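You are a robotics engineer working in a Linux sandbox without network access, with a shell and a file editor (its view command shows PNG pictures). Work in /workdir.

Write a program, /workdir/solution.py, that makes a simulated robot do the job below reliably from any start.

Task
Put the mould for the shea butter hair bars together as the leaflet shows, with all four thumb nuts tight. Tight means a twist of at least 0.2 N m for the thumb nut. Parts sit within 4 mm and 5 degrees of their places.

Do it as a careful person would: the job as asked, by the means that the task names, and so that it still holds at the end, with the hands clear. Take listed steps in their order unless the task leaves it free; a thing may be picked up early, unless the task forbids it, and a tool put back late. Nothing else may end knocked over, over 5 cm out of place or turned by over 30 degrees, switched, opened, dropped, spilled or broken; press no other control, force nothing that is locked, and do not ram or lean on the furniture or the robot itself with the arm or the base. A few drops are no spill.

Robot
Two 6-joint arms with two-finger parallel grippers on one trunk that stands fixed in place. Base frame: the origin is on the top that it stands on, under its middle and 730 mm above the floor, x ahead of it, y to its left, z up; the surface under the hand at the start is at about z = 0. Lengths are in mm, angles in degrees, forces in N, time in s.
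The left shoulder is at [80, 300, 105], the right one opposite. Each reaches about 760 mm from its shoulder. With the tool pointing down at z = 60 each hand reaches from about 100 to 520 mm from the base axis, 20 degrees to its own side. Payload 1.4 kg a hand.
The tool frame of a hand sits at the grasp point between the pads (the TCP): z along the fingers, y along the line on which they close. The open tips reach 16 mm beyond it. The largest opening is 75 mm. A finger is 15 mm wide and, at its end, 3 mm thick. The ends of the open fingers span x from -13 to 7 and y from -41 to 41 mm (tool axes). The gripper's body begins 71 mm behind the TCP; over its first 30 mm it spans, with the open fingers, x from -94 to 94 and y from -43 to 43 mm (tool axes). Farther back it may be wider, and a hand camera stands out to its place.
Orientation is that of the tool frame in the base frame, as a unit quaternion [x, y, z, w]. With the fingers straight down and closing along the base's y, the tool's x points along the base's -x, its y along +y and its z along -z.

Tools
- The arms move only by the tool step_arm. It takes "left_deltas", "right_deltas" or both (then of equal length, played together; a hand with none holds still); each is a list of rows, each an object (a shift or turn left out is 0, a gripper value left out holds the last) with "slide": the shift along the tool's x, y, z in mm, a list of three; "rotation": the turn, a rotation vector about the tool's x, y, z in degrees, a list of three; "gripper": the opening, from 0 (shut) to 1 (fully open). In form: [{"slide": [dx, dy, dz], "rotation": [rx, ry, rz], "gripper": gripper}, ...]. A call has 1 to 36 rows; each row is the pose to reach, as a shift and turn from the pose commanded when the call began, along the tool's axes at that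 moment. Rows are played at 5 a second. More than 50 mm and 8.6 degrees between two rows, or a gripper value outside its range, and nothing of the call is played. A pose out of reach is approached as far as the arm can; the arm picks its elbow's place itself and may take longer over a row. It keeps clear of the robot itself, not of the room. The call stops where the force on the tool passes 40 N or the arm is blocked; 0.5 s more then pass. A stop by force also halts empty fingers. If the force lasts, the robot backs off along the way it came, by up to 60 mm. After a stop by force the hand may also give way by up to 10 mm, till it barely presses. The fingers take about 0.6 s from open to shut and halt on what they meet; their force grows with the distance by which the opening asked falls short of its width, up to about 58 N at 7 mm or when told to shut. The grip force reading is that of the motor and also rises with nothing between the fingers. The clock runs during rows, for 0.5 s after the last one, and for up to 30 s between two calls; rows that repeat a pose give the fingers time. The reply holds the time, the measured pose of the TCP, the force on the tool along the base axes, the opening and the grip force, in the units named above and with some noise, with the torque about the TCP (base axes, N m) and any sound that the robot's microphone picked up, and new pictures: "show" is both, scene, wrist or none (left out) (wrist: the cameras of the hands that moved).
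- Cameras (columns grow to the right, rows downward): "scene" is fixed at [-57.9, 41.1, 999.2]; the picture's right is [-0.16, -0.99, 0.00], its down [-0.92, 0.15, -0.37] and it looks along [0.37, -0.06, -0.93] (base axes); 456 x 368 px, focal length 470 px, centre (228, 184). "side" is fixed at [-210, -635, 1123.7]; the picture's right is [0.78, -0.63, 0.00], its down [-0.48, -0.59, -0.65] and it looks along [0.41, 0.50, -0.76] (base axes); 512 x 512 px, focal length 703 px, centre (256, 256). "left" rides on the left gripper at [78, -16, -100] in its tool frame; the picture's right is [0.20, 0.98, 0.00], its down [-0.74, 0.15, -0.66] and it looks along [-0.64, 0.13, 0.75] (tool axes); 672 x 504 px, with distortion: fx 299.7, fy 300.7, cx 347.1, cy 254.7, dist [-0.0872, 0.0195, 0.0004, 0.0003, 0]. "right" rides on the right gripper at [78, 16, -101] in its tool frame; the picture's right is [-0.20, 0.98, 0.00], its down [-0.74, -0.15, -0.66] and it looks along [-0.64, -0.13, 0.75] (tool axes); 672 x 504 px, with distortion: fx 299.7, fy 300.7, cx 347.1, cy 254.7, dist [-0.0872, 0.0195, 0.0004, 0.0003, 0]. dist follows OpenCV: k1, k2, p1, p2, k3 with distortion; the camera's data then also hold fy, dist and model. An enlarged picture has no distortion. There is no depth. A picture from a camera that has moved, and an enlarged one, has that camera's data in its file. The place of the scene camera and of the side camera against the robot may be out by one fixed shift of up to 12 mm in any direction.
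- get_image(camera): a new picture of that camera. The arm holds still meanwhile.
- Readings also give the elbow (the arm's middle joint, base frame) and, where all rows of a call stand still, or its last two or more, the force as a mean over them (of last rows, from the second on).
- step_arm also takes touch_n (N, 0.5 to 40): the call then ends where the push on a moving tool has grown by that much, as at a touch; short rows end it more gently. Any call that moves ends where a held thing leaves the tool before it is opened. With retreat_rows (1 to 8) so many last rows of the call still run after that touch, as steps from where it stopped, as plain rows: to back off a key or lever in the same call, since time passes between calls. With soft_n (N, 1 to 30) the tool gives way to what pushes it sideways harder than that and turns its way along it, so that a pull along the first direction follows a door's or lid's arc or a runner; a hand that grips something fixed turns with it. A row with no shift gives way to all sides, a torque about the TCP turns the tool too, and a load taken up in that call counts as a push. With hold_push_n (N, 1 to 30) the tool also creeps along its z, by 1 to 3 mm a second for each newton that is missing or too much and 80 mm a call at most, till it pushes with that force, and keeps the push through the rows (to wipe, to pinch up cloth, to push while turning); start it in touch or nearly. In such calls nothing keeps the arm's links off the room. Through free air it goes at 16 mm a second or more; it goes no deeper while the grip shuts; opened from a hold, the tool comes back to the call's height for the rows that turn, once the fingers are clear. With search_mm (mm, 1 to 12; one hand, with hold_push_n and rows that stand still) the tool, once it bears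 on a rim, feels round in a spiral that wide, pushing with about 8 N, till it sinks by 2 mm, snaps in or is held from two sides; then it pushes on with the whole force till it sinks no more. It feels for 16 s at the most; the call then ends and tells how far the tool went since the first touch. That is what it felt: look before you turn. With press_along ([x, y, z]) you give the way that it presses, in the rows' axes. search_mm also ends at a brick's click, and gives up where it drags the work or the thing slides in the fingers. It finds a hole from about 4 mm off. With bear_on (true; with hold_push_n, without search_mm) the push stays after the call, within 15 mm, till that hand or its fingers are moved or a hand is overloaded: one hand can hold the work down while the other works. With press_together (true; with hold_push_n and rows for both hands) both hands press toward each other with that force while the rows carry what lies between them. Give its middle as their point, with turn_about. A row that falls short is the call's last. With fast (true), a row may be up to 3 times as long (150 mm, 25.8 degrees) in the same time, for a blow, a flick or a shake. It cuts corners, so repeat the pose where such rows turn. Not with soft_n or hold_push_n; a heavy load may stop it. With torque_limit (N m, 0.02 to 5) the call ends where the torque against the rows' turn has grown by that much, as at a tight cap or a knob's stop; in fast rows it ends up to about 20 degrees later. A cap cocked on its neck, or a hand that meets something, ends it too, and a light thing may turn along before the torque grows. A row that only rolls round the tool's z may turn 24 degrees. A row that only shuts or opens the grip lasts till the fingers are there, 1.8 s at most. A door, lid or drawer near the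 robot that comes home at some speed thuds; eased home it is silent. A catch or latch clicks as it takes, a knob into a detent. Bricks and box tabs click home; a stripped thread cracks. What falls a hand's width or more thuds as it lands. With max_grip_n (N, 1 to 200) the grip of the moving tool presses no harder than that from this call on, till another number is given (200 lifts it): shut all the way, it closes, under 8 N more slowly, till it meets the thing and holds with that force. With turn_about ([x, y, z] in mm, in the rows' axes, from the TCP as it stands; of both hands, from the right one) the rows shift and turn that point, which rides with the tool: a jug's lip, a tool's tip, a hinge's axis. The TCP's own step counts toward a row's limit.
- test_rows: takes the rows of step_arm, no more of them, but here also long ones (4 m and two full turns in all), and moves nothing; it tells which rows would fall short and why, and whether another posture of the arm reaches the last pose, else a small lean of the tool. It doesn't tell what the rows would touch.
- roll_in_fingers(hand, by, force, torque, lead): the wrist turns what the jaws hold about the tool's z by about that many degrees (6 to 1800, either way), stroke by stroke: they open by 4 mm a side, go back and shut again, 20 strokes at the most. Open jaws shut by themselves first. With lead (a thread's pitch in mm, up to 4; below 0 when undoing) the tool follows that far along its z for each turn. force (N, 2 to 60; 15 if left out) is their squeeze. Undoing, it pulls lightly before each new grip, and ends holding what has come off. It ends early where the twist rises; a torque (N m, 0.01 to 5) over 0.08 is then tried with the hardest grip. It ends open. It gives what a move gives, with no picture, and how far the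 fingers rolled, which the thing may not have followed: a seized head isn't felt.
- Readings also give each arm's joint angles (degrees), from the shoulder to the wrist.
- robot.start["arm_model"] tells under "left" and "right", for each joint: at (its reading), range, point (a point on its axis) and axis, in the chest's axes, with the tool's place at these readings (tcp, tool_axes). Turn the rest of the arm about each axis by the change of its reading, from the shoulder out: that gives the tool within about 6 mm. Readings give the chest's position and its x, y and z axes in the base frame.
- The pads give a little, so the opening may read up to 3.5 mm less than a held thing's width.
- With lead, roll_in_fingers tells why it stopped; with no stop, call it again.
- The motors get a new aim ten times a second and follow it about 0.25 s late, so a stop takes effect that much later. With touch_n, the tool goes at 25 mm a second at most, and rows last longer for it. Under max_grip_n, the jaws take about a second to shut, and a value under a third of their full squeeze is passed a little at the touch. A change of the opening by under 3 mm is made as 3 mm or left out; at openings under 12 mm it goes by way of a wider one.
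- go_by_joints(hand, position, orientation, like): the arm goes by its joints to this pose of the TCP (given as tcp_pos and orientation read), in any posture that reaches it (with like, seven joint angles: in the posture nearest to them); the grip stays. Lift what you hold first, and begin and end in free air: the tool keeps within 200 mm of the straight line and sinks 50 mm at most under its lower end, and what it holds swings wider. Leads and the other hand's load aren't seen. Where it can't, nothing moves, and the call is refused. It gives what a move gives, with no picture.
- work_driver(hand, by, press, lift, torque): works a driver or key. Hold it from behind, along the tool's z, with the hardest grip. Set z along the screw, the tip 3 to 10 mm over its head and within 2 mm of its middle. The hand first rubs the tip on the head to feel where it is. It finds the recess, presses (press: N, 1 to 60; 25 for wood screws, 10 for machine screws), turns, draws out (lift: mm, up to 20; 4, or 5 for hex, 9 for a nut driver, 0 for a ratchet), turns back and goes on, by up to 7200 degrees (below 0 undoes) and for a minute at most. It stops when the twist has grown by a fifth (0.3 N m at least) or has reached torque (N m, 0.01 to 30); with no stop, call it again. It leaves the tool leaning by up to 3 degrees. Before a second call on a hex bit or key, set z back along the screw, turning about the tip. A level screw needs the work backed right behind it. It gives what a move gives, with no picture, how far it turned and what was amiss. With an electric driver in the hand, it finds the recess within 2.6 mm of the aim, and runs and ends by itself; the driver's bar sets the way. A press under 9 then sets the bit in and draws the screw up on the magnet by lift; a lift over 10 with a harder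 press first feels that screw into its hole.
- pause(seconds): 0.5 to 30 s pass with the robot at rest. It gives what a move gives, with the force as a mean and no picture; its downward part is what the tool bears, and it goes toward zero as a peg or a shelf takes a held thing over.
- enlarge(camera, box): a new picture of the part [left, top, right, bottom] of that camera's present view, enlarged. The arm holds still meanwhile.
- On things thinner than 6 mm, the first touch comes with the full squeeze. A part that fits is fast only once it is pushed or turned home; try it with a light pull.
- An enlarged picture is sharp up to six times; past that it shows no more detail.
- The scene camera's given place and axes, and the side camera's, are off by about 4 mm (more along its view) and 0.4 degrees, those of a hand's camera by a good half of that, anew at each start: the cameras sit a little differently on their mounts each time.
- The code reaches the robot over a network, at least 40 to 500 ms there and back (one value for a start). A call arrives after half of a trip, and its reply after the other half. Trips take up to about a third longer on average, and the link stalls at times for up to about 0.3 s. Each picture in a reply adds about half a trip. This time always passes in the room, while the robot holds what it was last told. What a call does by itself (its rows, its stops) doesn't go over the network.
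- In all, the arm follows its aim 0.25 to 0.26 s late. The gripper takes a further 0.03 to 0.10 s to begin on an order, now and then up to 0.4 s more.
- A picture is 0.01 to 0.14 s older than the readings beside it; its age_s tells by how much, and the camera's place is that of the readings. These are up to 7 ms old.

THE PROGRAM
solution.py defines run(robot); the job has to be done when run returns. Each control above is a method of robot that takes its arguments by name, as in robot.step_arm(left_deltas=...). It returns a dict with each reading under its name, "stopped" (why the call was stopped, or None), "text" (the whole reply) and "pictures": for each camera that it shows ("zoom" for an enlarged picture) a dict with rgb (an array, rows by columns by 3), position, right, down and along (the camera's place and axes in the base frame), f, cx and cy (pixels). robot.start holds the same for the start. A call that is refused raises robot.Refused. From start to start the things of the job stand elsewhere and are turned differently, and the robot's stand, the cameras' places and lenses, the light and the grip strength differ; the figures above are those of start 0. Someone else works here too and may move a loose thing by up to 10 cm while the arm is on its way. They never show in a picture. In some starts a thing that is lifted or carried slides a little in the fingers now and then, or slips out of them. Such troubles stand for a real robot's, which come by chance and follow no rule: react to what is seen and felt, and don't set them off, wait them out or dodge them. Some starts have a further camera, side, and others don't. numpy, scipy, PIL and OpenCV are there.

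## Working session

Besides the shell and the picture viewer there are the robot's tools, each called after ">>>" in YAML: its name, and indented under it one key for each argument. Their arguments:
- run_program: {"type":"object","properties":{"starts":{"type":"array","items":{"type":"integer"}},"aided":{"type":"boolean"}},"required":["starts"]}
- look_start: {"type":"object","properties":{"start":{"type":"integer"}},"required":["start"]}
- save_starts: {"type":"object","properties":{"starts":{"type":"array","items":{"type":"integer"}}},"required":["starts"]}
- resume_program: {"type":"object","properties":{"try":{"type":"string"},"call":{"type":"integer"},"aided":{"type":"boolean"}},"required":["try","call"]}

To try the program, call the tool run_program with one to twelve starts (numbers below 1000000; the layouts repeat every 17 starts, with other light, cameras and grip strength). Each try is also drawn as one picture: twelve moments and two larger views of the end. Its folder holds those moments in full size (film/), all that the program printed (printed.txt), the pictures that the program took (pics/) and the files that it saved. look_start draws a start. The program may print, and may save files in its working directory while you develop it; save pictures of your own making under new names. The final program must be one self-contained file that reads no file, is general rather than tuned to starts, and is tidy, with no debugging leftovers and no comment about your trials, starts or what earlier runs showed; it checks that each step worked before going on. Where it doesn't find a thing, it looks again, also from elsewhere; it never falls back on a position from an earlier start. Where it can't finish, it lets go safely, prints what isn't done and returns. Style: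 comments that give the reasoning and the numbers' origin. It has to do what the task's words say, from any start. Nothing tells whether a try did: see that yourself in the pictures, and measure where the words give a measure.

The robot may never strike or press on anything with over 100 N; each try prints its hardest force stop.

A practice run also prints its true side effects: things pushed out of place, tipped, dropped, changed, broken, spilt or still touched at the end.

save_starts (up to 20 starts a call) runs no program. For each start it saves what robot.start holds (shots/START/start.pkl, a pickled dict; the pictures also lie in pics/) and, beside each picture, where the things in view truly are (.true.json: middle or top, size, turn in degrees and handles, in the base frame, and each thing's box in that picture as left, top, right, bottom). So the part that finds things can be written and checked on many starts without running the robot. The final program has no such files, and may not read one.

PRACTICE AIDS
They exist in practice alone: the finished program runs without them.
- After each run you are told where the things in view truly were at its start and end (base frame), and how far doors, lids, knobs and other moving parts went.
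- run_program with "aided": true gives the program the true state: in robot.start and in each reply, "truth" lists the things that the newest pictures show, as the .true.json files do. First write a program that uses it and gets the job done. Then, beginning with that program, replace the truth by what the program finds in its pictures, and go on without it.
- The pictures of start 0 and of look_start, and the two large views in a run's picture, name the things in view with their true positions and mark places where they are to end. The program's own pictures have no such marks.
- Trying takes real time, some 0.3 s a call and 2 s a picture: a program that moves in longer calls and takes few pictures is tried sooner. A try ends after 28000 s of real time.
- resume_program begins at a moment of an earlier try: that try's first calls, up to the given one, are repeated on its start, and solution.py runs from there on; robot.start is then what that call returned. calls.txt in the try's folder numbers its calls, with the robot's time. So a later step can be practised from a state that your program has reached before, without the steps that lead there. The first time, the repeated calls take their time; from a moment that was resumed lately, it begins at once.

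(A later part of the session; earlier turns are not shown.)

```bash
cd /workdir; cat src/g_*.py src/h_*.py
```

```text
# ----------------------------------------------------------------------------------------------
# Planning: how a hand can take a part, and by which way it goes.
# ----------------------------------------------------------------------------------------------
CARRY_HEIGHT = 108.0    # 20 mm above a nut that stands on its stud
CARRY_MARGIN = 18.0     # the arm cuts corners by about that much
# Where the fingertips go on a part: along it, and above its underside. On a cross divider they stay on the tab,
# above the long divider, or beside the tab, in the cell between that divider and the wall.
FINGER_PLACES = {"wall": [(x, 25) for x in (0, 20, -20, 45, -45)], "end": [(x, 29) for x in (0, 16, -16)],
                 "long": [(x, 28) for x in (20, -20)], "cross": [(0, 47), (24, 32), (-24, 32)],
                 "bar": [(x, 3) for x in (0, 18, -18, 36, -36)], "nut": [(0, 3), (0, 9.5)]}
# A part that lies on its side is taken across its height, clear of its grooves, slots and tab.
LYING_PLACES = {"wall": [(x, 5) for x in (20, -20, 62, -62)], "end": [(x, 1.5) for x in (26, -26)],
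                "long": [(x, 1.5) for x in (20, -20, 62, -62)], "cross": [(x, 1.5) for x in (33, -33)],
                "bar": [(x, 10) for x in (18, -18, 36, -36)], "nut": [(0, 8)]}
HUB_UP_PLACES = [(0, 4.5)]    # two hands have room on a nut only if each takes no more than half of its disc
PAD_X = -2.0    # the middle of a finger's width, 7 mm up from its tip


class Grasps:
    """The tool's poses in the frame of a part that has rolled by so much about its length: from above and across
    it, either way round, upright or leaning along it."""

    def __init__(self, kind, roll):
        shape, rest, rows = SHAPES[kind], at_rest(kind, roll), []
        lying, high = roll % 180 != 0, np.abs(rest[2, :3]) @ shape.size
        self.upright, self.flat = roll == 0, high < 10    # the fingertips have to touch down beside a flat part
        self.up, self.width = rest[2, :3], 2 * np.abs(rest[1, :3]) @ shape.room[0][1]
        places = LYING_PLACES[kind] if lying else HUB_UP_PLACES if kind == "nut" and roll else FINGER_PLACES[kind]
        for yaw, lean, (along, height) in itertools.product(range(0, 360, 20 if kind == "nut" and not lying else 180),
                                                            range(-20, 21, 10) if self.flat else range(-50, 41, 10), places):
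            G = flat_pose(0, 0, 0, yaw) @ pose(turn=(0, 180 - lean, 0))
            *tips, pad = apply(G, [(x, 0, FINGER_TIP) for x in (*FINGER[0, 1:3], PAD_X)])
            G = inverse(rest) @ shifted(G, (along - pad[0], -pad[1], height - min(tip[2] for tip in tips)))
            outside = np.maximum(np.abs(apply(G, BODY_BALLS[:, :3]) - shape.middle) - shape.size / 2, 0)
            if (np.linalg.norm(outside, axis=1) - BODY_BALLS[:, 3]).min() < 8:    # the gripper's body would meet the part
                continue
            # A positive lean brings the hand's camera down, from where it judges distances less well.
            cost = (lean / (8 if self.flat else 18 if lean > 0 else 30)) ** 2 + (7 * along / shape.size[0]) ** 2
            shallow = kind == "nut" and height > 9
            rows.append((G, cost + 3 * shallow, high - height + 8, kind != "nut" or not (lean or shallow)))
        # rise: up to where the tips are 8 mm over the part. final: a nut has to be held straight to be turned.
        self.poses, self.costs, self.rises, self.final = [np.array(column) for column in zip(*rows)]


ALL_GRASPS = {kind: [Grasps(kind, roll) for roll in (0, 90, 180, 270)] for kind in FINGER_PLACES}
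GRASPS = {kind: by_roll[0] for kind, by_roll in ALL_GRASPS.items()}


def grasps_for(part):
    """The grasps on that side of a part which is up; on its top as long as it leans by less than 53 degrees."""
    return max(ALL_GRASPS[part.kind], key=lambda grasps: part.pose()[2, :3] @ grasps.up + 0.2 * grasps.upright)


STAND_OFF = 110.0    # at a hand-over, the hands come and go straight for so far
SPARE = 16.0         # and open by so much more than the part is wide
HAND_GAP = 6.0       # the least room between them


def room_for_two(held, opening, grasps):
    """For each grasp on a part that has this pose in the other hand, how near the hands come to each other
    while the one comes and shuts and the other opens and goes."""
    def swept(width):
        hands = [np.vstack([hand_balls(wide), CAMERA_BALL]) for wide in (width, width + SPARE)]
        return np.vstack([hands[0]] + [hands[1] - (0, 0, back, 0) for back in (0, 20, 50)]).astype(np.float32)

    givers, takers = swept(opening), swept(grasps.width)
    return np.array([(cdist(apply(held @ G, takers[:, :3]), givers[:, :3]) - takers[:, 3:] - givers[:, 3]).min()
                     for G in grasps.poses])


def hull_points(shape):
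    """Points at most 20 mm apart on and in the boxes that a thing takes up."""
    return np.vstack([middle + np.array(list(itertools.product(*[np.linspace(-h, h, 2 + int(h / 10)) for h in half])))
                      for middle, half in shape.room])


class Room:
    """All that one arm has to keep clear of, as boxes. For planning, the other arm is taken to be at its post."""

    def __init__(self, arm, without=(), loaded=True, planning=False):
        self.arm, world = arm, arm.world
        boxes = [(pose((0, 0, 500)), (28, 28, 500))]    # the camera's pole
        for other in world.arms:
            boxes.append((pose((*other.kinematics.base, 0)), (36, 100, 8)))    # the plate that it stands on
            if other is not arm and other not in without:
                q = other.post if planning else other.q
                links = other.balls(q, 0)[0][-LINK_BALLS::2]
                boxes += [(pose(centre), (48, 48, 48)) for centre in [(*other.kinematics.base, 60), *links]]
                boxes.append((other.tool_at(q) @ pose((0, 0, -70)), (105, 90, 95)))    # its hand
        boxes += [(thing.pose() @ pose(middle), half) for thing in world.present()
                  if thing not in without and thing is not arm.held for middle, half in thing.shape.room]
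        backs = inverse(np.array([T for T, _ in boxes])).astype(np.float32)
        self.turns, self.shifts = backs[:, :3, :3].reshape(-1, 3).T, backs[:, :3, 3].ravel()
        self.halves = np.array([half for _, half in boxes], np.float32).ravel()
        self.load = np.zeros((0, 4))
        if arm.held and loaded:
            points = apply(arm.held.local, hull_points(arm.held.shape))
            self.load = np.c_[points, np.zeros(len(points))]

    def distances(self, points):
        """From each point to the nearest box."""
        squares = []
        for some in np.array_split(points.reshape(-1, 3).astype(np.float32), points.size // 3000 + 1):
            outside = np.maximum(np.abs(some @ self.turns + self.shifts) - self.halves, 0) ** 2
            squares.append((outside[:, 0::3] + outside[:, 1::3] + outside[:, 2::3]).min(1))
        return np.sqrt(np.concatenate(squares)).reshape(points.shape[:-1])

    def clearance(self, q, opening):
        """For each posture, three gaps: from the arm with its load to the boxes, from the hand with its load to
        the arm's own foot, shoulder and upper arm, and down to the table."""
        centres, radii = self.arm.balls(q, opening, self.load)
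        hand, points = centres[..., :-LINK_BALLS, None, :], self.arm.chain(q)[1]
        foot, shoulder, elbow = points[..., 0, :], points[..., 1, :], points[..., 2, :]
        own = np.stack([foot - 30 * UP, foot] + [shoulder + share * (elbow - shoulder) for share in (0, 0.15, 0.3)], -2)
        # The radii are those within which the robot refuses to move its hand, as test_rows tells them.
        own = np.linalg.norm(hand - own[..., None, :, :], axis=-1) - (52, 52, 53, 34, 30)
        return ((self.distances(centres) - radii).min(-1), (own.min(-1) - radii[:-LINK_BALLS]).min(-1),
                (centres[..., 2] - radii).min(-1))

    def strain(self, q, opening):
        """What each posture costs: nothing well inside the joints' ranges and far from all things, infinity at them."""
        leeway = self.arm.leeway(q)
        costs, fit = np.full(leeway.shape, np.inf), leeway > 2
        if fit.any():
            things, own, height = self.clearance(q[fit], opening)
            sums = 6 * ramp(leeway[fit], 9, 2) ** 2 + 6 * ramp(things, 10, 0) ** 2 + 12 * ramp(own, 20, -25) ** 2
            costs[fit] = np.where((things > 0.5) & (own > -25) & (height > 0.5), sums, np.inf)
        return costs

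    def costs(self, width, tools, rise):
        """What each of these tool poses on a part so wide costs, if the hand has to stay straight for rise mm above it."""
        postures = self.arm.posture(np.array([tools, shifted(tools, np.multiply.outer(rise, UP))]))
        postures[:, self.arm.leeway(postures).min(0) <= 2] = np.nan
        reach = np.linalg.norm(tools[..., :2, 3] - self.arm.kinematics.base, axis=-1)    # friction shows more far out
        return self.strain(postures, width + 6).max(0) + (reach / 400) ** 4

    def column(self, T, opening):
        """Postures above a tool pose, 15 mm apart, up to the height for carrying. They go straight up as far as may
        be: higher up the wrist cannot keep the tool upright, and beside the shoulder the hand has to move outward."""
        arm, postures = self.arm, []
        leans, outs = np.array(list(itertools.product((0, 2, 4, 7, 11), (0, 6, 14, 24, -6, -14)))).T
        while len(postures) < 16:
            outward = unit((T[:3, 3] - (*arm.kinematics.base, 0)) * (1, 1, 0))
            options = np.array([pose(T[:3, 3] + 15 * UP + out * outward, lean * cross(outward, UP)) @ shifted(T, -T[:3, 3])
                                for lean, out in zip(leans, outs)])
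            q = arm.posture(options)
            things, own, height = np.nan_to_num(self.clearance(q, opening))
            costs = (np.maximum(4 - arm.leeway(q), 0) ** 2 + np.maximum(12 - own, 0) / 4 + 2 * np.maximum(3 - things, 0)
                     + leans / 8 + np.abs(outs) / 8 * (1 if postures else 4))
            best = np.argmin(costs)
            if arm.leeway(q[best]) < 0:
                break
            T = options[best]
            postures.append(q[best])
            if height[best] > CARRY_HEIGHT:
                break
        if not postures:
            raise Trouble(f"the {arm.name} arm has no room to rise there")
        return postures

    def way(self, goal, opening):
        """Postures that lead from where the arm is to the goal: straight by the joints, or else with the base's turn
        made first or last, or with the hand drawn in. If none of these is free, the best one is bent until it is."""
        arm, ends = self.arm, np.array([self.arm.q, goal])
        wanted = np.minimum(CARRY_MARGIN, np.min(self.clearance(ends, opening), 1) - 1)

        def lack(vias):
            path = np.array([ends[0], *vias, goal])
            samples = np.vstack([np.linspace(a, b, 2 + int(np.abs(b - a).max() / 2)) for a, b in zip(path, path[1:])])
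            return (wanted - np.min(self.clearance(samples, opening), 1)).max()

        ways = [[], [np.r_[goal[0], arm.q[1:]]], [np.r_[arm.q[0], goal[1:]]]]
        for place in ((240, 190), (300, 250), (220, 270)):
            first, last = [np.r_[arm.drawn_in(q[0] * arm.kinematics.signs[0], *place)[:5], q[5]] for q in ends]
            ways += [[(first + last) / 2], [first], [last], [first, last]]
        best, least = None, np.inf
        for attempt in range(len(ways) + 200):
            if attempt < len(ways):
                vias = ways[attempt]
            else:
                vias = np.array([best[0], best[-1]]) if len(best) else np.linspace(*ends, 4)[1:3]
                vias = arm.within_range(vias + arm.world.random.normal(size=(2, 6)) * arm.world.random.uniform(2, 14))
            lacking = lack(vias)
            if lacking < least:
                best, least = vias, lacking
            if least <= 0:
                break
        if least > 12:
            raise Trouble(f"the {arm.name} arm has no free way")
        return [*best, goal]

    def opening_for(self, width, T):
        """An opening that leaves the fingers as much room toward the part as toward its neighbours, 3 to 9 mm a side."""
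        narrow = width + 6
        fingers = hand_balls(narrow)[:2 * len(FINGER_BALLS)]
        gap_then = (self.distances(apply(T, fingers[:, :3])) - fingers[:, 3]).min()
        return max(14.0, narrow + float(np.clip(gap_then - 3, 0, 12)))


# ----------------------------------------------------------------------------------------------
# The bench: the things on it, and looking for them.
# ----------------------------------------------------------------------------------------------
TABLE = (-120, -800), (760, 950)                  # the corners of all that the arms could reach
BACK = (380, -800), (760, 950)                    # an easel cannot stand nearer, among the arms and the work
IN_RACK = [0.8, 0.4, 0.2, 1.2, 0.2, 0.4]          # a part's play in its slot
# Bearing and radius of the hands while the fixed cameras look. Behind the robot they hide least; what they do
# hide shows in one of the other stances.
STANCES = [(140, 400), (95, 240), (30, 200)]
# Points that span the room over the base in which the parts go in.
WORK_ROOM = np.array(list(itertools.product((-120, 0, 120), (-75, 0, 75), (0, 130))))


class Bench:
    def __init__(self, robot):
        self.robot, self.world = robot, World()
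        self.arms = [Arm(robot, self.world, name) for name in ("left", "right")]
        self.cameras = {name: Frame(self.world, None, camera_pose(picture), [8, 8, 10, 0.45, 0.45, 0.45])
                        for name, picture in robot.start["pictures"].items() if name in ("scene", "side")}
        self.leaflets = [Thing(self.world, "leaflet") for _ in range(2)]    # another job's leaflet stands beside ours
        self.block, self.base = Thing(self.world, "block"), Thing(self.world, "base")
        self.parts = [Thing(self.world, kind) for kind, _ in RACK]
        for part, (_, slot) in zip(self.parts, RACK):
            part.put(self.block, slot, IN_RACK)
        self.parts += [Thing(self.world, kind) for kind in ["wall"] * 2 + ["bar"] * 2 + ["nut"] * 4]
        self.overview, self.watched = None, None
        self.lost = {}     # the last pose of each part that has fallen or been moved, until it is found again
        self.empty = []    # points round which a hand's camera has looked for it in vain

    def riders(self, thing):
        return [part for part in self.parts if part.parent is thing]

    def free_places(self, kind):
        taken_places = [part.local[:2, 3] for part in self.riders(self.base) if part.kind == kind]
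        return [P for P in STEPS[kind] if all(np.linalg.norm(P[:2, 3] - there) > 15 for there in taken_places)]

    def missing(self):
        return [t for t in [self.block, self.base] + self.parts if not t.known and t.parent is None]

    def rise(self, arm):
        """Lifts a hand, with what it holds, to the height for carrying."""
        arm.regain()
        room = Room(arm)
        if room.clearance(arm.q, arm.opening)[2] < CARRY_HEIGHT - 12:
            arm.go(room.column(arm.tool.pose(), arm.opening))

    def travel(self, arm, goal, opening=None):
        self.rise(arm)
        arm.go(Room(arm).way(goal, max(arm.opening, opening or 0)), opening=opening)

    def other(self, arm):
        return self.arms[arm is self.arms[0]]

    def withdraw(self, arm, goal):
        """Sends an arm to wait in this posture, with its fingers nearly shut. Returns whether it had to move."""
        away = np.abs(goal - arm.q).max() > 8
        if away:
            self.travel(arm, goal, 14)
        return away

    def lookout(self, arm):
        """A posture from which a hand's camera overlooks the mould while the other arm works there. The working
        hand's own camera sees too little of the base, past the part that it holds, to judge how far off it is."""
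        room, middle, lens = Room(arm, planning=True), self.base.middle(), arm.first_view

        def costs(q):
            cameras, balls = arm.tool_at(q) @ arm.camera.local, arm.balls(q, 0)[0]
            seen = apply(inverse(cameras), apply(self.base.pose(), WORK_ROOM))
            # The shut fingers stand in the picture like a roof, with its ridge 60 px above the middle.
            across, down = np.moveaxis(lens.project(seen) - lens.centre, -1, 0)
            unseen = np.max([abs(across) - 295, abs(down) - 225, np.minimum(down + 75, 175) - abs(across)], (0, 2))
            rays, links = middle - cameras[:, :3, 3], balls[:, -LINK_BALLS:] - cameras[:, None, :3, 3]
            far = np.linalg.norm(rays, axis=1)
            in_sight = np.einsum("nij,nj->ni", links, rays / far[:, None]) > 0.85 * np.linalg.norm(links, axis=2)
            things, own, height = room.clearance(q, 0)
            to_mould, to_other = [np.linalg.norm(balls[..., :2] - point, axis=2).min(1)
                                  for point in (middle[:2], self.other(arm).kinematics.base)]
            faults = (np.maximum(unseen, 0) / 60 + in_sight.any(1) + ramp(things, 70, 0) * 3 + ramp(own, 30, 0)
                      + ramp(height, 150, 0) * 6 + ramp(arm.leeway(q), 8, 0) + ramp(to_mould, 300, 0) ** 2 * 6
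                      + ramp(to_other, 570, 300) ** 2 * 3 + ramp(-rays[:, 2] / far, 0.45, 0) ** 2 * 4)
            return 10 * faults + (far / 500) ** 2 + (((q - arm.aside(30)) / 200) ** 2).sum(1)

        tries, spread = arm.aside(30)[None], np.array([45, 20, 20, 30, 40, 70])
        for count in (1500, 1500, 1000, 600, 400):
            tries = np.repeat(tries, count // len(tries), 0)
            tries = arm.within_range(tries + spread * self.world.random.normal(size=tries.shape))
            tries, spread = tries[np.argsort(costs(tries))[:20]], spread / 2
        return tries[0]

    def choose_posts(self):
        """Chooses where each arm waits, anew if the mould has been moved."""
        if self.watched is None or max(gap(self.watched, self.base.pose())) > 25:
            self.watched = self.base.pose()
            for arm in self.arms:
                arm.post = self.lookout(arm)

    def park(self):
        """The first move, made before anything is known: up and inward, which is away from all that stands here."""
        for arm in self.arms:
            arm.regain()
            arm.go([np.r_[arm.drawn_in(arm.q[0] * arm.kinematics.signs[0])[:5], arm.q[5]], arm.aside(STANCES[0][0])])

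    def find_missing(self, view, low, high):
        for thing in self.missing():
            if thing in self.lost:
                self.find_lost(view, thing, low, high)
            else:
                find(self.world, view, thing, self.riders(thing), low, high)
        TRACE("view", self, view, "find")  # DBG

    def survey(self):
        """Looks for all that is not known: with the fixed cameras first, then with each hand's all round its arm."""
        for stance in STANCES:
            for arm in self.arms:
                self.withdraw(arm, arm.aside(*stance))
            for name, camera in self.cameras.items():
                view = whole_view(self.robot, name, camera)
                if self.overview is None:
                    self.overview = view
                    for leaflet in self.leaflets:
                        find(self.world, view, leaflet, [], *BACK, LEAFLET_SLOPE)
                        leaflet.known &= leaflet.pose()[0, 2] < -0.7    # a leaflet faces the robot
                else:
                    measure(self.world, view, self.world.present())
                self.find_missing(view, *TABLE)
                if not self.missing():
                    return
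        for arm, other in (self.arms, self.arms[::-1]):
            self.withdraw(other, other.aside())
            for bearing in math.copysign(1, arm.kinematics.base[1]) * np.arange(-60, 101, 40):
                turned = flat_pose(*arm.kinematics.base, 0, bearing)
                self.travel(arm, arm.posture(turned @ pose((210, 0, 160), (0, 178, 0))))
                view, middle = self.look(arm), apply(turned, (320, 0, 0))[:2]
                self.find_missing(view, middle - 240, middle + 240)
                if not self.missing():
                    return
        raise Hopeless("not found: " + ", ".join(NAMES[t.kind] for t in self.missing()))

    def look_at_load(self, arm, view):
        """If what a hand holds has slid in the fingers, takes that in."""
        world, part = self.world, arm.held
        saved, before = world.save(), part.local
        part.loosen([6, 0, 6, 0, 6, 0], parents_axes=True)
        measure(world, view, [part])
        distance, angle = gap(before, part.local)
        TRACE("say", f"in hand {distance:.1f} mm {angle:.1f} deg, match {part.match:.2f}")  # DBG
        if not part.agrees() or (distance < 2 and angle < (5 if part.kind == "nut" else 2)):    # within the noise
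            world.restore(saved)
        part.loosen([0.3, 0.02, 0.3, 0.02, 0.3, 0.02], parents_axes=True)

    def look(self, arm):
        """Measures all that a hand's camera shows."""
        view = arm.view()
        if arm.held:
            self.look_at_load(arm, view)
        measure(self.world, view, [t for t in self.world.present() if t.kind != "leaflet"])
        TRACE("view", self, view, arm.name)  # DBG
        return view

    def sight(self, arm, thing, surely_in_view=True):
        """Measures a thing with a hand's camera. If it does not show there or close by, it has to be looked for;
        the base or the block within the 100 mm that someone may have moved it, and half its length."""
        view = self.look(arm)
        if most_agree(thing.family()) or not (surely_in_view or thing.in_view()):
            return
        loose = thing.parent or thing
        loose.shove(8, 5)
        measure(self.world, view, loose.family())
        TRACE("view", self, view, "again")  # DBG
        if most_agree(thing.family()):
            return
        if loose in self.parts or most_agree(loose.family()):
            self.lose(thing)
            raise Trouble(f"the {NAMES[thing.kind]} is not where it was")
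        middle = loose.middle()[:2]
        find(self.world, view, loose, self.riders(loose), middle - 150, middle + 150)
        TRACE("view", self, view, "refind")  # DBG
        raise Trouble(f"the {NAMES[loose.kind]} is not where it was")

    def check(self, arm, part):
        """Measures the mould and a part on or over it with the cameras of both hands. Returns whether one picture
        shows both where they are thought to be: only that proves how they stand to each other."""
        watcher, mould = self.other(arm), [t for t in self.base.family() if t is not part]
        own = arm.view()
        if arm.held:
            self.look_at_load(arm, own)
        watched = watcher.view(apply(self.base.pose(), WORK_ROOM))
        watcher.tool.loosen([2, 2, 2, 0.4, 0.4, 0.4])
        saved = self.world.save()
        for doubt in (0, 1):
            arm.tool.loosen(doubt * np.array([8, 8, 8, 1.5, 1.5, 1.5]))
            self.base.shove(4 * doubt, 2 * doubt)
            seen = []
            for view in (watched, own):
                measure(self.world, view, mould + [part])
                TRACE("view", self, view, "own" if view is own else "watch")  # DBG
                seen.append((most_agree(mould), part.agrees()))
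            if (True, True) in seen:
                return True
            self.world.restore(saved)
        if not seen[0][0]:
            self.sight(watcher, self.base)
        return False

    def lose(self, part):
        """Gives up what was known of a part's place, so that it is looked for."""
        part.put(None, part.pose())
        part.known, self.lost[part] = False, part.pose()

    def level_under(self, point):
        return max([0] + [bed.shape.size[2] for bed in (self.block, self.base)
                          if (np.abs(apply(inverse(bed.pose()), point)[:2]) < bed.shape.size[:2] / 2).all()])

    def find_lost(self, view, part, low, high):
        """Searches a picture for a part that may have fallen: in the block's slots, in its places on the base,
        and standing, leaning or lying on the table or on either of those two, which are about 15 mm high."""
        kind, swept, part.known = part.kind, [], False
        for level, roll in itertools.product((0, 15), (0, 45, 90)):
            for score, T in sweep(self.world, view, kind, shifted(at_rest(kind, roll), level * UP), low, high):
                off = self.level_under(apply(T, part.shape.middle)) - level
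                if abs(off) < 3:
                    swept.append((score, shifted(T, off * UP)))
        slots = [slot for other, slot in RACK if part.shape.size[1] < SHAPES[other].size[1] + 1]
        homes = [self.block.pose() @ slot for slot in slots] + [self.base.pose() @ P for P in self.free_places(kind)]
        beneath = [self.block, self.base] + [t for t in self.riders(self.base) if t.kind != kind]

        def possible(T):
            return ((T[:2, 3] > low).all() and (T[:2, 3] < high).all() and not taken(self.world, view, T, part.shape, beneath)
                    and all(np.linalg.norm(T[:2, 3] - point[:2]) > 60 for point in self.empty))

        guesses = [T for _, T in sorted(swept, key=lambda guess: -guess[0]) if possible(T)][:8] + list(filter(possible, homes))
        choose(self.world, view, part, [P for T in guesses for P in look_alikes(part, T, self.lost[part][:3, 0])])

    def vantage(self, point, sides):
        """An arm and a posture for a steep view of a point of the table, from none of these sides."""
        tools, options = shifted(GRASPS["nut"].poses, point) @ pose((50, 0, -150)), []
        for arm in self.arms:
            q, room = arm.posture(tools), Room(arm, planning=True)
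            rays = (tools @ arm.camera.local)[:, :3, 3] - point
            rays /= np.linalg.norm(rays, axis=1)[:, None]
            costs = room.strain(q, FULLY_OPEN) + 6 * ramp(rays[:, 2], 0.9, 0.6) + sum(8 * ramp(rays @ side, 0.7, 1) for side in sides)
            options += [(costs[i] + CARRY_HEIGHT - min(CARRY_HEIGHT, room.clearance(q[i], FULLY_OPEN)[2]), arm, q[i], rays[i])
                        for i in np.flatnonzero(np.isfinite(costs))]
        if not options:
            raise Hopeless("a part has gone out of reach")
        return min(options, key=lambda option: option[0])[1:]

    def close_in(self, part):
        """Looks round where a lost part is thought to be, until views from two sides agree on how it lies."""
        point, sides = part.middle() * (1, 1, 0), []
        for _ in range(5):
            arm, q, side = self.vantage(point, sides)
            sides.append(side)
            self.withdraw(self.other(arm), self.other(arm).post)
            self.travel(arm, q, FULLY_OPEN)
            view = self.look(arm)
            if part.known and not part.in_view():
                continue
            again = part.known and part.agrees()
            if not again:
                self.find_lost(view, part, point[:2] - 170, point[:2] + 170)
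            if part.known:
                view = arm.view(apply(part.pose(), hull_points(part.shape)))
                kept = choose(self.world, view, part, look_alikes(part, part.pose(), self.lost[part][:3, 0]))
                TRACE("view", self, view, "find")  # DBG
                TRACE("say", f"close in {part.kind} known {part.known} again {again} kept {kept} at {part.middle()} up {part.pose()[:3, 2].round(2).tolist()} y {part.pose()[:3, 1].round(2).tolist()}")  # DBG
                if kept and again:
                    return True
                point = part.middle() * (1, 1, 0)
        self.empty.append(point)
        part.known = False
        return False

    def hunt(self, part):
        """Finds a lost part: round where it was last, or else all over the bench."""
        if not part.known and not self.empty and self.close_in(part):
            return
        self.survey()
        if not self.close_in(part):
            raise Trouble(f"what looked like the {NAMES[part.kind]} from afar is not it")
```

```bash
cd /workdir; sed -n 1,350p src/i_*.py
```

```text
# ----------------------------------------------------------------------------------------------
# The job.
# ----------------------------------------------------------------------------------------------
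# The height at which a part meets what guides it, and the turns that leave it the same.
ENTRY = {"wall": STUD_TOP, "end": RIM, "long": RIM, "cross": RIM, "bar": STUD_TOP, "nut": STUD_TOP}
GUIDES = {"end": "wall", "long": "end", "cross": "wall"}
TURNS = {"wall": [0], "end": [0], "long": [0, 180], "cross": [0, 180], "bar": [0, 180], "nut": range(0, 360, 20)}
NUT_OPENING = NUT[0] + 18
NUT_GRASP = GRASPS["nut"].poses[GRASPS["nut"].final][0]
HOVER = 7.0                # a move ends up to 3 mm low
# The cost of putting a part down and taking it again; the thinner it is, the less surely it stands by itself.
SECOND_GRASP = {"wall": 6, "end": 14, "long": 40, "cross": 40, "bar": 6, "nut": 6}
# The studs and grooves take a part that is up to 1.4 mm off. Where it does not go in, these aims are tried in turn.
AIMS = [(0, 0), (0, 0), (0, 1.2), (0, -1.2), (1.4, 0), (-1.4, 0)]


def cheapest(costs, most):
    """The indices of the least of these costs that are finite."""
    return np.transpose(np.unravel_index(np.argsort(costs, None), costs.shape))[:min(most, np.isfinite(costs).sum())]


def turned(kind, place):
    """All poses of a part that fill this place."""
    return np.array([place @ flat_pose(0, 0, 0, yaw) for yaw in TURNS[kind]])


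class Job(Bench):
    def __init__(self, robot):
        super().__init__(robot)
        self.errand = None     # the place that the part in hand is to go to
        self.on_stud = None    # the place of a held nut that has been turned on its stud, until a pull has tested it
        self.turning = None    # the arm and the nut, while that is on its thread but not yet tight
        self.put_down = []     # the parts that have been put on the table, each time anew
        self.shunned = {}      # extra costs of the grasps, by part and arm

    def seat(self, kind, place):
        """Where a part ends. One that goes into grooves is lined up with them, as their walls have play."""
        guides = [part for part in self.riders(self.base) if part.kind == GUIDES.get(kind)]
        if guides:
            notches = np.vstack([apply(inverse(place) @ guide.local, guide.shape.notches) for guide in guides])
            first, last = sorted(notches[np.abs(notches[:, 1]) < 10], key=lambda notch: notch[0])
            middle, way = (first + last) / 2, last - first
            place = place @ flat_pose(middle[0], middle[1], 0, math.degrees(math.atan2(way[1], way[0])))
        return self.base.pose() @ place

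    def put_costs(self, arm, kind, place):
        """For each grasp, the cost of putting a part in this place with it."""
        grasps, loose = GRASPS[kind], [part for part in self.parts if part.kind == kind and part.parent is None]
        tools, costs = (self.base.pose() @ turned(kind, place))[:, None] @ grasps.poses[grasps.final], np.full(len(grasps.poses), np.inf)
        costs[grasps.final] = Room(arm, loose, False, True).costs(grasps.width, tools, ENTRY[kind] + HOVER - place[2, 3]).min(0)
        if kind == "nut":    # the wrist rolls by 240 degrees at most; shorter strokes make slow work
            stroke = 2 * len(self.strokes(Room(arm, loose + self.base.family(), False, True), place, NUT_GRASP)[0])
            costs += ((240 - stroke) / 50) ** 2 if stroke >= 50 else np.inf
        return costs

    def take_costs(self, arm, part):
        grasps = grasps_for(part)
        costs = Room(arm, [part], planning=True).costs(grasps.width, part.pose() @ grasps.poses, grasps.rises)
        return costs + grasps.costs + self.shunned.get((part, arm, grasps), 0)

    def plan(self, kind):
        """The part to take next, the arm and grasp for it, and its place; or else a spot on the table from where
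        it can be taken better. All parts of the kind are weighed together, so that the last one fits too."""
        parts = [part for part in self.parts if part.kind == kind and part.parent is not self.base]
        places, grasps = self.free_places(kind), GRASPS[kind]
        # Costs by part or place, by arm and by grasp.
        take = np.array([[self.take_costs(arm, part) for arm in self.arms] for part in parts])
        put = np.array([[self.put_costs(arm, kind, place) for arm in self.arms] for place in places])
        direct = take[:, None] + put
        again = SECOND_GRASP[kind] * 4.0 ** np.array([self.put_down.count(part) for part in parts])
        twice = (take + again[:, None, None])[:, None] + (put + grasps.costs).min((1, 2))[:, None, None]
        least = np.minimum(direct, twice).min((2, 3)).clip(0, 999)
        order = min(itertools.permutations(range(len(places))), key=lambda o: least[range(len(o)), o].sum())
        i, j = min(enumerate(order), key=lambda pair: least[pair])
        part, costs, spots = parts[i], np.array([direct[i, j], twice[i, j]]), None
        for margin in (6, 0):
            for way, a, g in cheapest(costs, 60):
                arm, spot = self.arms[a], None
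                if not self.within_reach(arm, part, g, margin):
                    continue
                if way:
                    spots, onward = self.spots(part, put[j]) if spots is None else (spots, onward)
                    there = onward + Room(arm, [part], planning=True).costs(grasps.width, spots @ grasps.poses[g], 20)
                    if not np.isfinite(there).any():
                        continue
                    spot = spots[np.argmin(there)]
                TRACE("say", f"plan {kind} {arm.name} cost {costs[way, a, g]:.1f} spot {way} margin {margin} grasp {grasps.poses[g][:3, 3]} {grasps.poses[g][:3, 2]}")  # DBG
                return part, arm, g, places[j], spot
        raise Trouble(f"no hand can bring the {kind} to its place")

    def within_reach(self, arm, part, g, margin):
        """Near the arm's own foot, asks the robot whether it would go to this grasp and margin mm further in."""
        grasps, room = grasps_for(part), Room(arm, [part], planning=True)
        T = part.pose() @ grasps.poses[g]
        inward = (*arm.kinematics.base, T[2, 3]) - T[:3, 3]
        if np.linalg.norm(inward) > 220:
            return True
        self.withdraw(self.other(arm), self.other(arm).post)
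        opening, near = room.opening_for(grasps.width, T), shifted(T, grasps.rises[g] * UP)
        low = arm.posture(np.array([near, T, shifted(T, margin * unit(inward)), shifted(near, margin * unit(inward))]))
        return arm.allowed([*room.column(near, opening)[::-1], *low], opening)

    def spots(self, part, put):
        """Poses for a part on the table, 30 mm from all known things and where the first picture shows it bare,
        and the cost of going on from each, given that of placing it with each arm and grasp."""
        grid = itertools.product(range(130, 460, 30), self.base.middle()[1] + np.arange(-420, 421, 30),
                                 [0] if part.kind == "nut" else range(0, 360, 20))
        poses = np.array([flat_pose(x, y, 0, yaw) for x, y, yaw in grid])
        poses = poses[self.world.random.permutation(len(poses))[:2000]]
        footprints = apply(poses, np.unique(hull_points(part.shape) * (1, 1, 0), axis=0))
        seen = apply(inverse(self.overview.camera.pose()), footprints)
        edges, shrink = self.overview.maps([], 8)
        busy = look_up((edges.max(0)[None], shrink), 0, self.overview.project(seen)).max(1)
        bare = self.overview.shows(seen, 10).all(1) & (busy < 0.15)
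        poses = poses[bare & (Room(self.arms[0], [part], planning=True).distances(footprints).min(1) > 30)][:150]
        grasps, onward = GRASPS[part.kind], np.full(len(poses), np.inf)
        for arm, costs in zip(self.arms, put + grasps.costs):
            for g in np.argsort(costs)[:10]:
                take = Room(arm, [part], loaded=False, planning=True).costs(grasps.width, poses @ grasps.poses[g], grasps.rises[g])
                onward = np.minimum(onward, take + costs[g])
        return poses, onward

    def steer(self, arm, point, shift, yaw):
        """Shifts a point that rides with the hand a little, level, and turns it. The wrist's joints do it finest."""
        J = jacobian(arm.links, point)[[0, 1, 5], 3:] * np.c_[[1, 1, 2]]
        arm.nudge(np.r_[0, 0, 0, np.linalg.solve(J.T @ J + 0.02 * np.eye(3), J.T @ (*shift[:2], 2 * yaw))])

    def descend(self, arm, T, opening):
        """From the height for carrying straight down to a tool pose."""
        above = [q for q in Room(arm).column(T, opening) if arm.tool_at(q)[2, 3] < arm.tool.pose()[2, 3] - 10]
        goal = arm.posture(T)
        if arm.leeway(goal) < 0.5:
            raise Trouble(f"out of the {arm.name} arm's reach")
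        arm.go([*above[::-1], goal], 20)

    def pick(self, arm, part, g):
        grasps, name = grasps_for(part), NAMES[part.kind]
        grasp = grasps.poses[g]
        near = shifted(grasp, grasps.rises[g] * grasps.up)
        opening = Room(arm, [part]).opening_for(grasps.width, part.pose() @ (near if grasps.flat else grasp))
        slack = (opening - grasps.width) / 2
        self.travel(arm, Room(arm).column(part.pose() @ near, opening)[-1], opening)
        self.sight(arm, part, surely_in_view=False)
        for _ in range(4):
            self.descend(arm, part.pose() @ near, opening)
            self.sight(arm, part)
            miss = inverse(part.pose() @ near) @ arm.tool.pose()
            TRACE("say", f"near {miss[:3, 3]} {turn_of(miss)}")  # DBG
            if abs(miss[1, 3]) < max(slack - 1.5, 2) and np.linalg.norm(miss[:3, 3]) < 6:
                break
        arm.straight(part.pose() @ grasp, 8, free=not grasps.flat)
        for _ in range(3):
            self.sight(arm, part)
            goal, tool = part.pose() @ grasp, arm.tool.pose()
            miss, turn = goal[:3, 3] - tool[:3, 3], turn_of(goal @ inverse(tool))
            TRACE("say", f"at grasp {miss} {turn}")  # DBG
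            if miss[2] < -5:
                raise Trouble(f"the fingers did not get down beside the {name}")
            if abs(miss @ tool[:3, 1]) < 1.3 and np.linalg.norm(miss[:2]) < 2.5 and abs(turn[2]) < 1.5:
                break
            self.steer(arm, tool[:3, 3], miss, turn[2])
        if grasps.flat:    # 3 mm past the touch, so that the soft wrist sets both fingertips down
            arm.straight(shifted(part.pose() @ grasp, -4.5 * UP), 3, free=False)
        self.seize(arm, part, grasps, g)
        self.draw_out(arm, 16)

    def seize(self, arm, part, grasps, g):
        """Shuts the fingers on a part; on the edges of a flat one with 20 N, which will not buckle it."""
        local, opening, grasp = inverse(arm.tool.pose()) @ part.pose(), arm.opening, grasps.poses[g]
        arm.grip(0, 20 if grasps.flat else 200)
        arm.least = max(0.8, grasps.width - 4)    # the pads give by up to 3.5
        if not arm.least < arm.opening < grasps.width + 2:
            width = arm.opening
            arm.grip(opening)
            raise Trouble(f"the fingers shut to {width:.1f} mm on the {NAMES[part.kind]}")
        if part.parent is self.block:
            self.block.shove(1, 0.5)
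        # The jaws have squared the part and brought it to their middle.
        across, middle = local[:3, :3] @ grasp[:3, 1], apply(local, grasp[:3, 3])
        part.put(arm.tool, pose(middle * (1, 0, 1), np.degrees(np.cross(across, (0, 1, 0)))) @ shifted(local, -middle))
        part.loosen([0.7, 0.25, 0.7, 0.25, 0.7, 0.25], parents_axes=True)
        arm.held = part

    def draw_out(self, arm, least):
        """Lifts a held part straight up by at least so much, and out of the mould's studs and grooves if it is in them."""
        part = arm.held
        inside = (np.abs(apply(inverse(self.base.pose()), part.middle())[:2]) < np.array(PLATE[:2]) / 2).all()
        rise = max(least, inside * (ENTRY[part.kind] + HOVER - self.height_of(part)))
        if rise > 3:
            arm.straight(shifted(arm.tool.pose(), rise * UP), 6, free=False)

    def bring(self, arm, poses, rise):
        """Carries the held part to above the best of these poses, and returns that one's number."""
        self.rise(arm)
        tools = np.array(poses) @ inverse(arm.held.local)
        costs = Room(arm, loaded=False).costs(arm.held.shape.size[1], tools, rise).clip(0, 99) - arm.leeway(arm.posture(tools)) / 100
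        best = int(np.argmin(costs))
        entry = shifted(poses[best], (rise - HOVER) * UP) @ inverse(arm.held.local)
        self.travel(arm, Room(arm).column(entry, arm.opening)[-1])
        return best

    def let_go(self, arm):
        """Opens the fingers and lifts them clear of the part."""
        part, arm.held = arm.held, None
        arm.grip(Room(arm, [part]).opening_for(part.shape.size[1], arm.tool.pose()))
        arm.go(Room(arm).column(arm.tool.pose(), arm.opening)[:2], 10, free=False)

    def set_down(self, arm, spot):
        part = arm.held
        self.bring(arm, [spot], 20)
        self.look(arm)
        self.descend(arm, shifted(spot, 12 * UP) @ inverse(part.local), arm.opening)
        self.look(arm)
        arm.straight(shifted(spot, -1.5 * UP) @ inverse(part.local), 5, free=False)
        part.lie(flat_pose(*part.pose()[:2, 3], 0, yaw_of(part.pose())), 2, 2)
        self.put_down.append(part)
        self.let_go(arm)
        self.sight(arm, part)

    def check_held(self, arm):
        if not self.check(arm, arm.held):
            raise Trouble(f"the {arm.held.kind} does not show over the mould")

    def shoulder(self, arm, q, T):
        """The turn of the joints by which the shoulder alone lifts a part by 1 mm, and the shift that goes with it.
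        With the other joints stuck in their friction, that is the straightest short move the arm can make."""
        shift = jacobian(arm.chain(q), T[:3, 3])[:3, 1]
        return np.eye(6)[1] / shift[2], shift / shift[2]

    def line_up(self, arm, place, aim):
        """Brings the held part to where the shoulder alone will lower it into its guides."""
        part, half = arm.held, arm.held.shape.size[0] / 2
        for _ in range(7):
            goal = shifted(self.seat(part.kind, place), (ENTRY[part.kind] - place[2, 3]) * UP) @ pose((*aim, 0))
            T, q = part.pose(), arm.posture(goal @ inverse(part.local))
            height = T[2, 3] - goal[2, 3]
            lift, shift = self.shoulder(arm, arm.q, T)
            landing = arm.tool_at(arm.q - height * lift) @ part.local
            miss, turn = goal[:3, 3] - landing[:3, 3], turn_of(goal @ inverse(landing))
            yaw = 0 if part.kind == "nut" else turn[2]
            worst = np.linalg.norm(miss[:2]) + half * abs(math.radians(yaw))
            TRACE("say", f"line up {miss} {turn} height {height:.1f} worst {worst:.2f} leeway {arm.leeway(q):.1f}")  # DBG
            if worst > 5 or not 2.5 < height < 12 or np.linalg.norm(turn[:2]) > 2:
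                if arm.leeway(q) < -1:
                    raise Trouble(f"the {part.kind} cannot be held straight over its place")
                arm.go([q + HOVER * self.shoulder(arm, q, goal)[0]], 12)
            elif worst > 0.9:
                self.steer(arm, T[:3, 3], miss, yaw)
            else:
                return
            self.check_held(arm)

    def height_of(self, part):
        """Of the highest point of a part's underside over the base."""
        T = inverse(self.base.pose()) @ part.pose()
        return T[2, 3] + abs(T[2, 0]) * part.shape.size[0] / 2

    def insert(self, arm, place):
        part, kind = arm.held, arm.held.kind
        options = turned(kind, place)
        if kind == "nut":
            options = self.arc(arm, part, shifted(place, (STUD_TOP - place[2, 3]) * UP), inverse(part.local))[0][4:5]
            options[:, 2, 3] = place[2, 3]
        place = options[self.bring(arm, self.base.pose() @ options, ENTRY[kind] - place[2, 3] + HOVER)]
        self.check_held(arm)
        for aim in AIMS:
            self.line_up(arm, place, aim)
            lift = self.shoulder(arm, arm.q, part.pose())[0]
            arm.go([arm.q - (self.height_of(part) - ENTRY[kind] + 8) * lift], 4, free=False)
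            self.base.shove(0.3, 0.15)
            self.check_held(arm)
            TRACE("say", f"dipped {self.height_of(part) - ENTRY[kind]:.1f} {(inverse(self.seat(kind, place)) @ part.pose())[:3, 3]}")  # DBG
            if kind == "nut":
                if self.catch_thread(arm, place):
                    return self.screw(arm, part, firm=False)
            elif self.height_of(part) < ENTRY[kind] - 2.8:    # one that has met the rim is seen within 1 mm of it
                return self.lower(arm, place)
            else:
                arm.go([arm.q + HOVER * lift], 5, free=False)
            self.check_held(arm)
        raise Trouble(f"the {kind} does not go in")

    def lower(self, arm, place):
        """Lowers a part that is in its guides to its seat, lets go of it and checks that it sits there."""
        part, kind = arm.held, arm.held.kind
        for press in (1, 3, 6):
            arm.straight(shifted(self.seat(kind, place), -press * UP) @ inverse(part.local), 7, free=False)
            self.base.shove(1, 0.5)
            self.check_held(arm)
            TRACE("say", f"lowered {(inverse(self.seat(kind, place)) @ part.pose())[:3, 3]} {self.height_of(part) - place[2, 3]:.1f}")  # DBG
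            if self.height_of(part) < place[2, 3] + 2.5:
                break
        held_at = inverse(self.base.pose()) @ part.pose()
        seated = inverse(self.base.pose()) @ self.seat(kind, place)
        part.put(self.base, seated, [0.7, 0.6, 2, 0.7, 1, 0.4])
        self.let_go(arm)
        self.base.shove(1, 0.5)
        for local, spread in ((seated, [0.7, 0.6, 2, 0.7, 1, 0.4]), (held_at, [3, 3, 5, 3, 4, 2]), (held_at, [10] * 6)):
            part.put(self.base, local, spread)
            part.known = self.check(arm, part)
            if part.known:
                break
        miss = inverse(place) @ part.local
        TRACE("say", f"placed {miss[:3, 3]} {turn_of(miss)} match {part.match:.2f}")  # DBG
        distance, angle = gap(seated, part.local)
        if not part.known or distance > 3 or angle > 4:
            self.lose(part)
            raise Trouble(f"the {kind} does not sit in its place")
        part.put(self.base, place @ flat_pose(*miss[:2, 3], 0, yaw_of(miss)), [0.4, 0.3, 0.1, 0.3, 0.05, 0.2])

    def strokes(self, room, at, grasp):
        """The longest clockwise turn that a hand with this grasp can give a nut at this pose on the base: the
        nut's poses, 2 degrees apart, and the arm's postures."""
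        poses = np.array([at @ flat_pose(0, 0, 0, -yaw) for yaw in range(0, 720, 2)])
        q = room.arm.posture(self.base.pose() @ poses @ grasp)
        fit = room.arm.leeway(q) > 4
        fit[fit] = room.strain(q[fit], NUT_OPENING) < 12
        run = max(np.split(np.arange(len(fit)), np.flatnonzero(~fit)), key=len)[1:]
        return poses[run], q[run]

    def arc(self, arm, nut, at, grasp):
        """That turn as things stand, and the number of the posture in it that the arm is nearest to."""
        poses, q = self.strokes(Room(arm, [nut, *self.base.family()]), at, grasp)
        if len(q) < 20:
            raise Trouble(f"the {arm.name} hand has no room to turn the nut")
        return poses, q, int(np.argmin(np.abs(q[:, 5] - arm.q[5])))

    def catch_thread(self, arm, place):
        """Turns the held nut while pressing it on the stud, then pulls at it lightly. Returns whether it stays."""
        nut = arm.held
        _, q, here = self.arc(arm, nut, shifted(place, (STUD_TOP - 7 - place[2, 3]) * UP), inverse(nut.local))
        self.on_stud = place
        arm.follow([*q[here + 1::3], q[-1]], free=False)
        self.base.shove(1, 0.5)
        self.check(arm, nut)
        TRACE("say", f"turned {(inverse(self.base.pose() @ place) @ nut.pose())[:3, 3]} lag {q[-1] - arm.q}")  # DBG
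        if self.stays(arm):
            return True
        arm.follow(q[::-4] + (7 + HOVER) * self.shoulder(arm, arm.q, nut.pose())[0])
        return False

    def stays(self, arm):
        """Pulls lightly at a held nut that may be on its thread, and returns whether it is."""
        nut = arm.held
        arm.go([arm.q + HOVER * self.shoulder(arm, arm.q, nut.pose())[0]], 5, free=False)
        self.check(arm, nut)
        height = self.height_of(nut)
        TRACE("say", f"pulled {(inverse(self.base.pose() @ self.on_stud) @ nut.pose())[:3, 3]}")  # DBG
```

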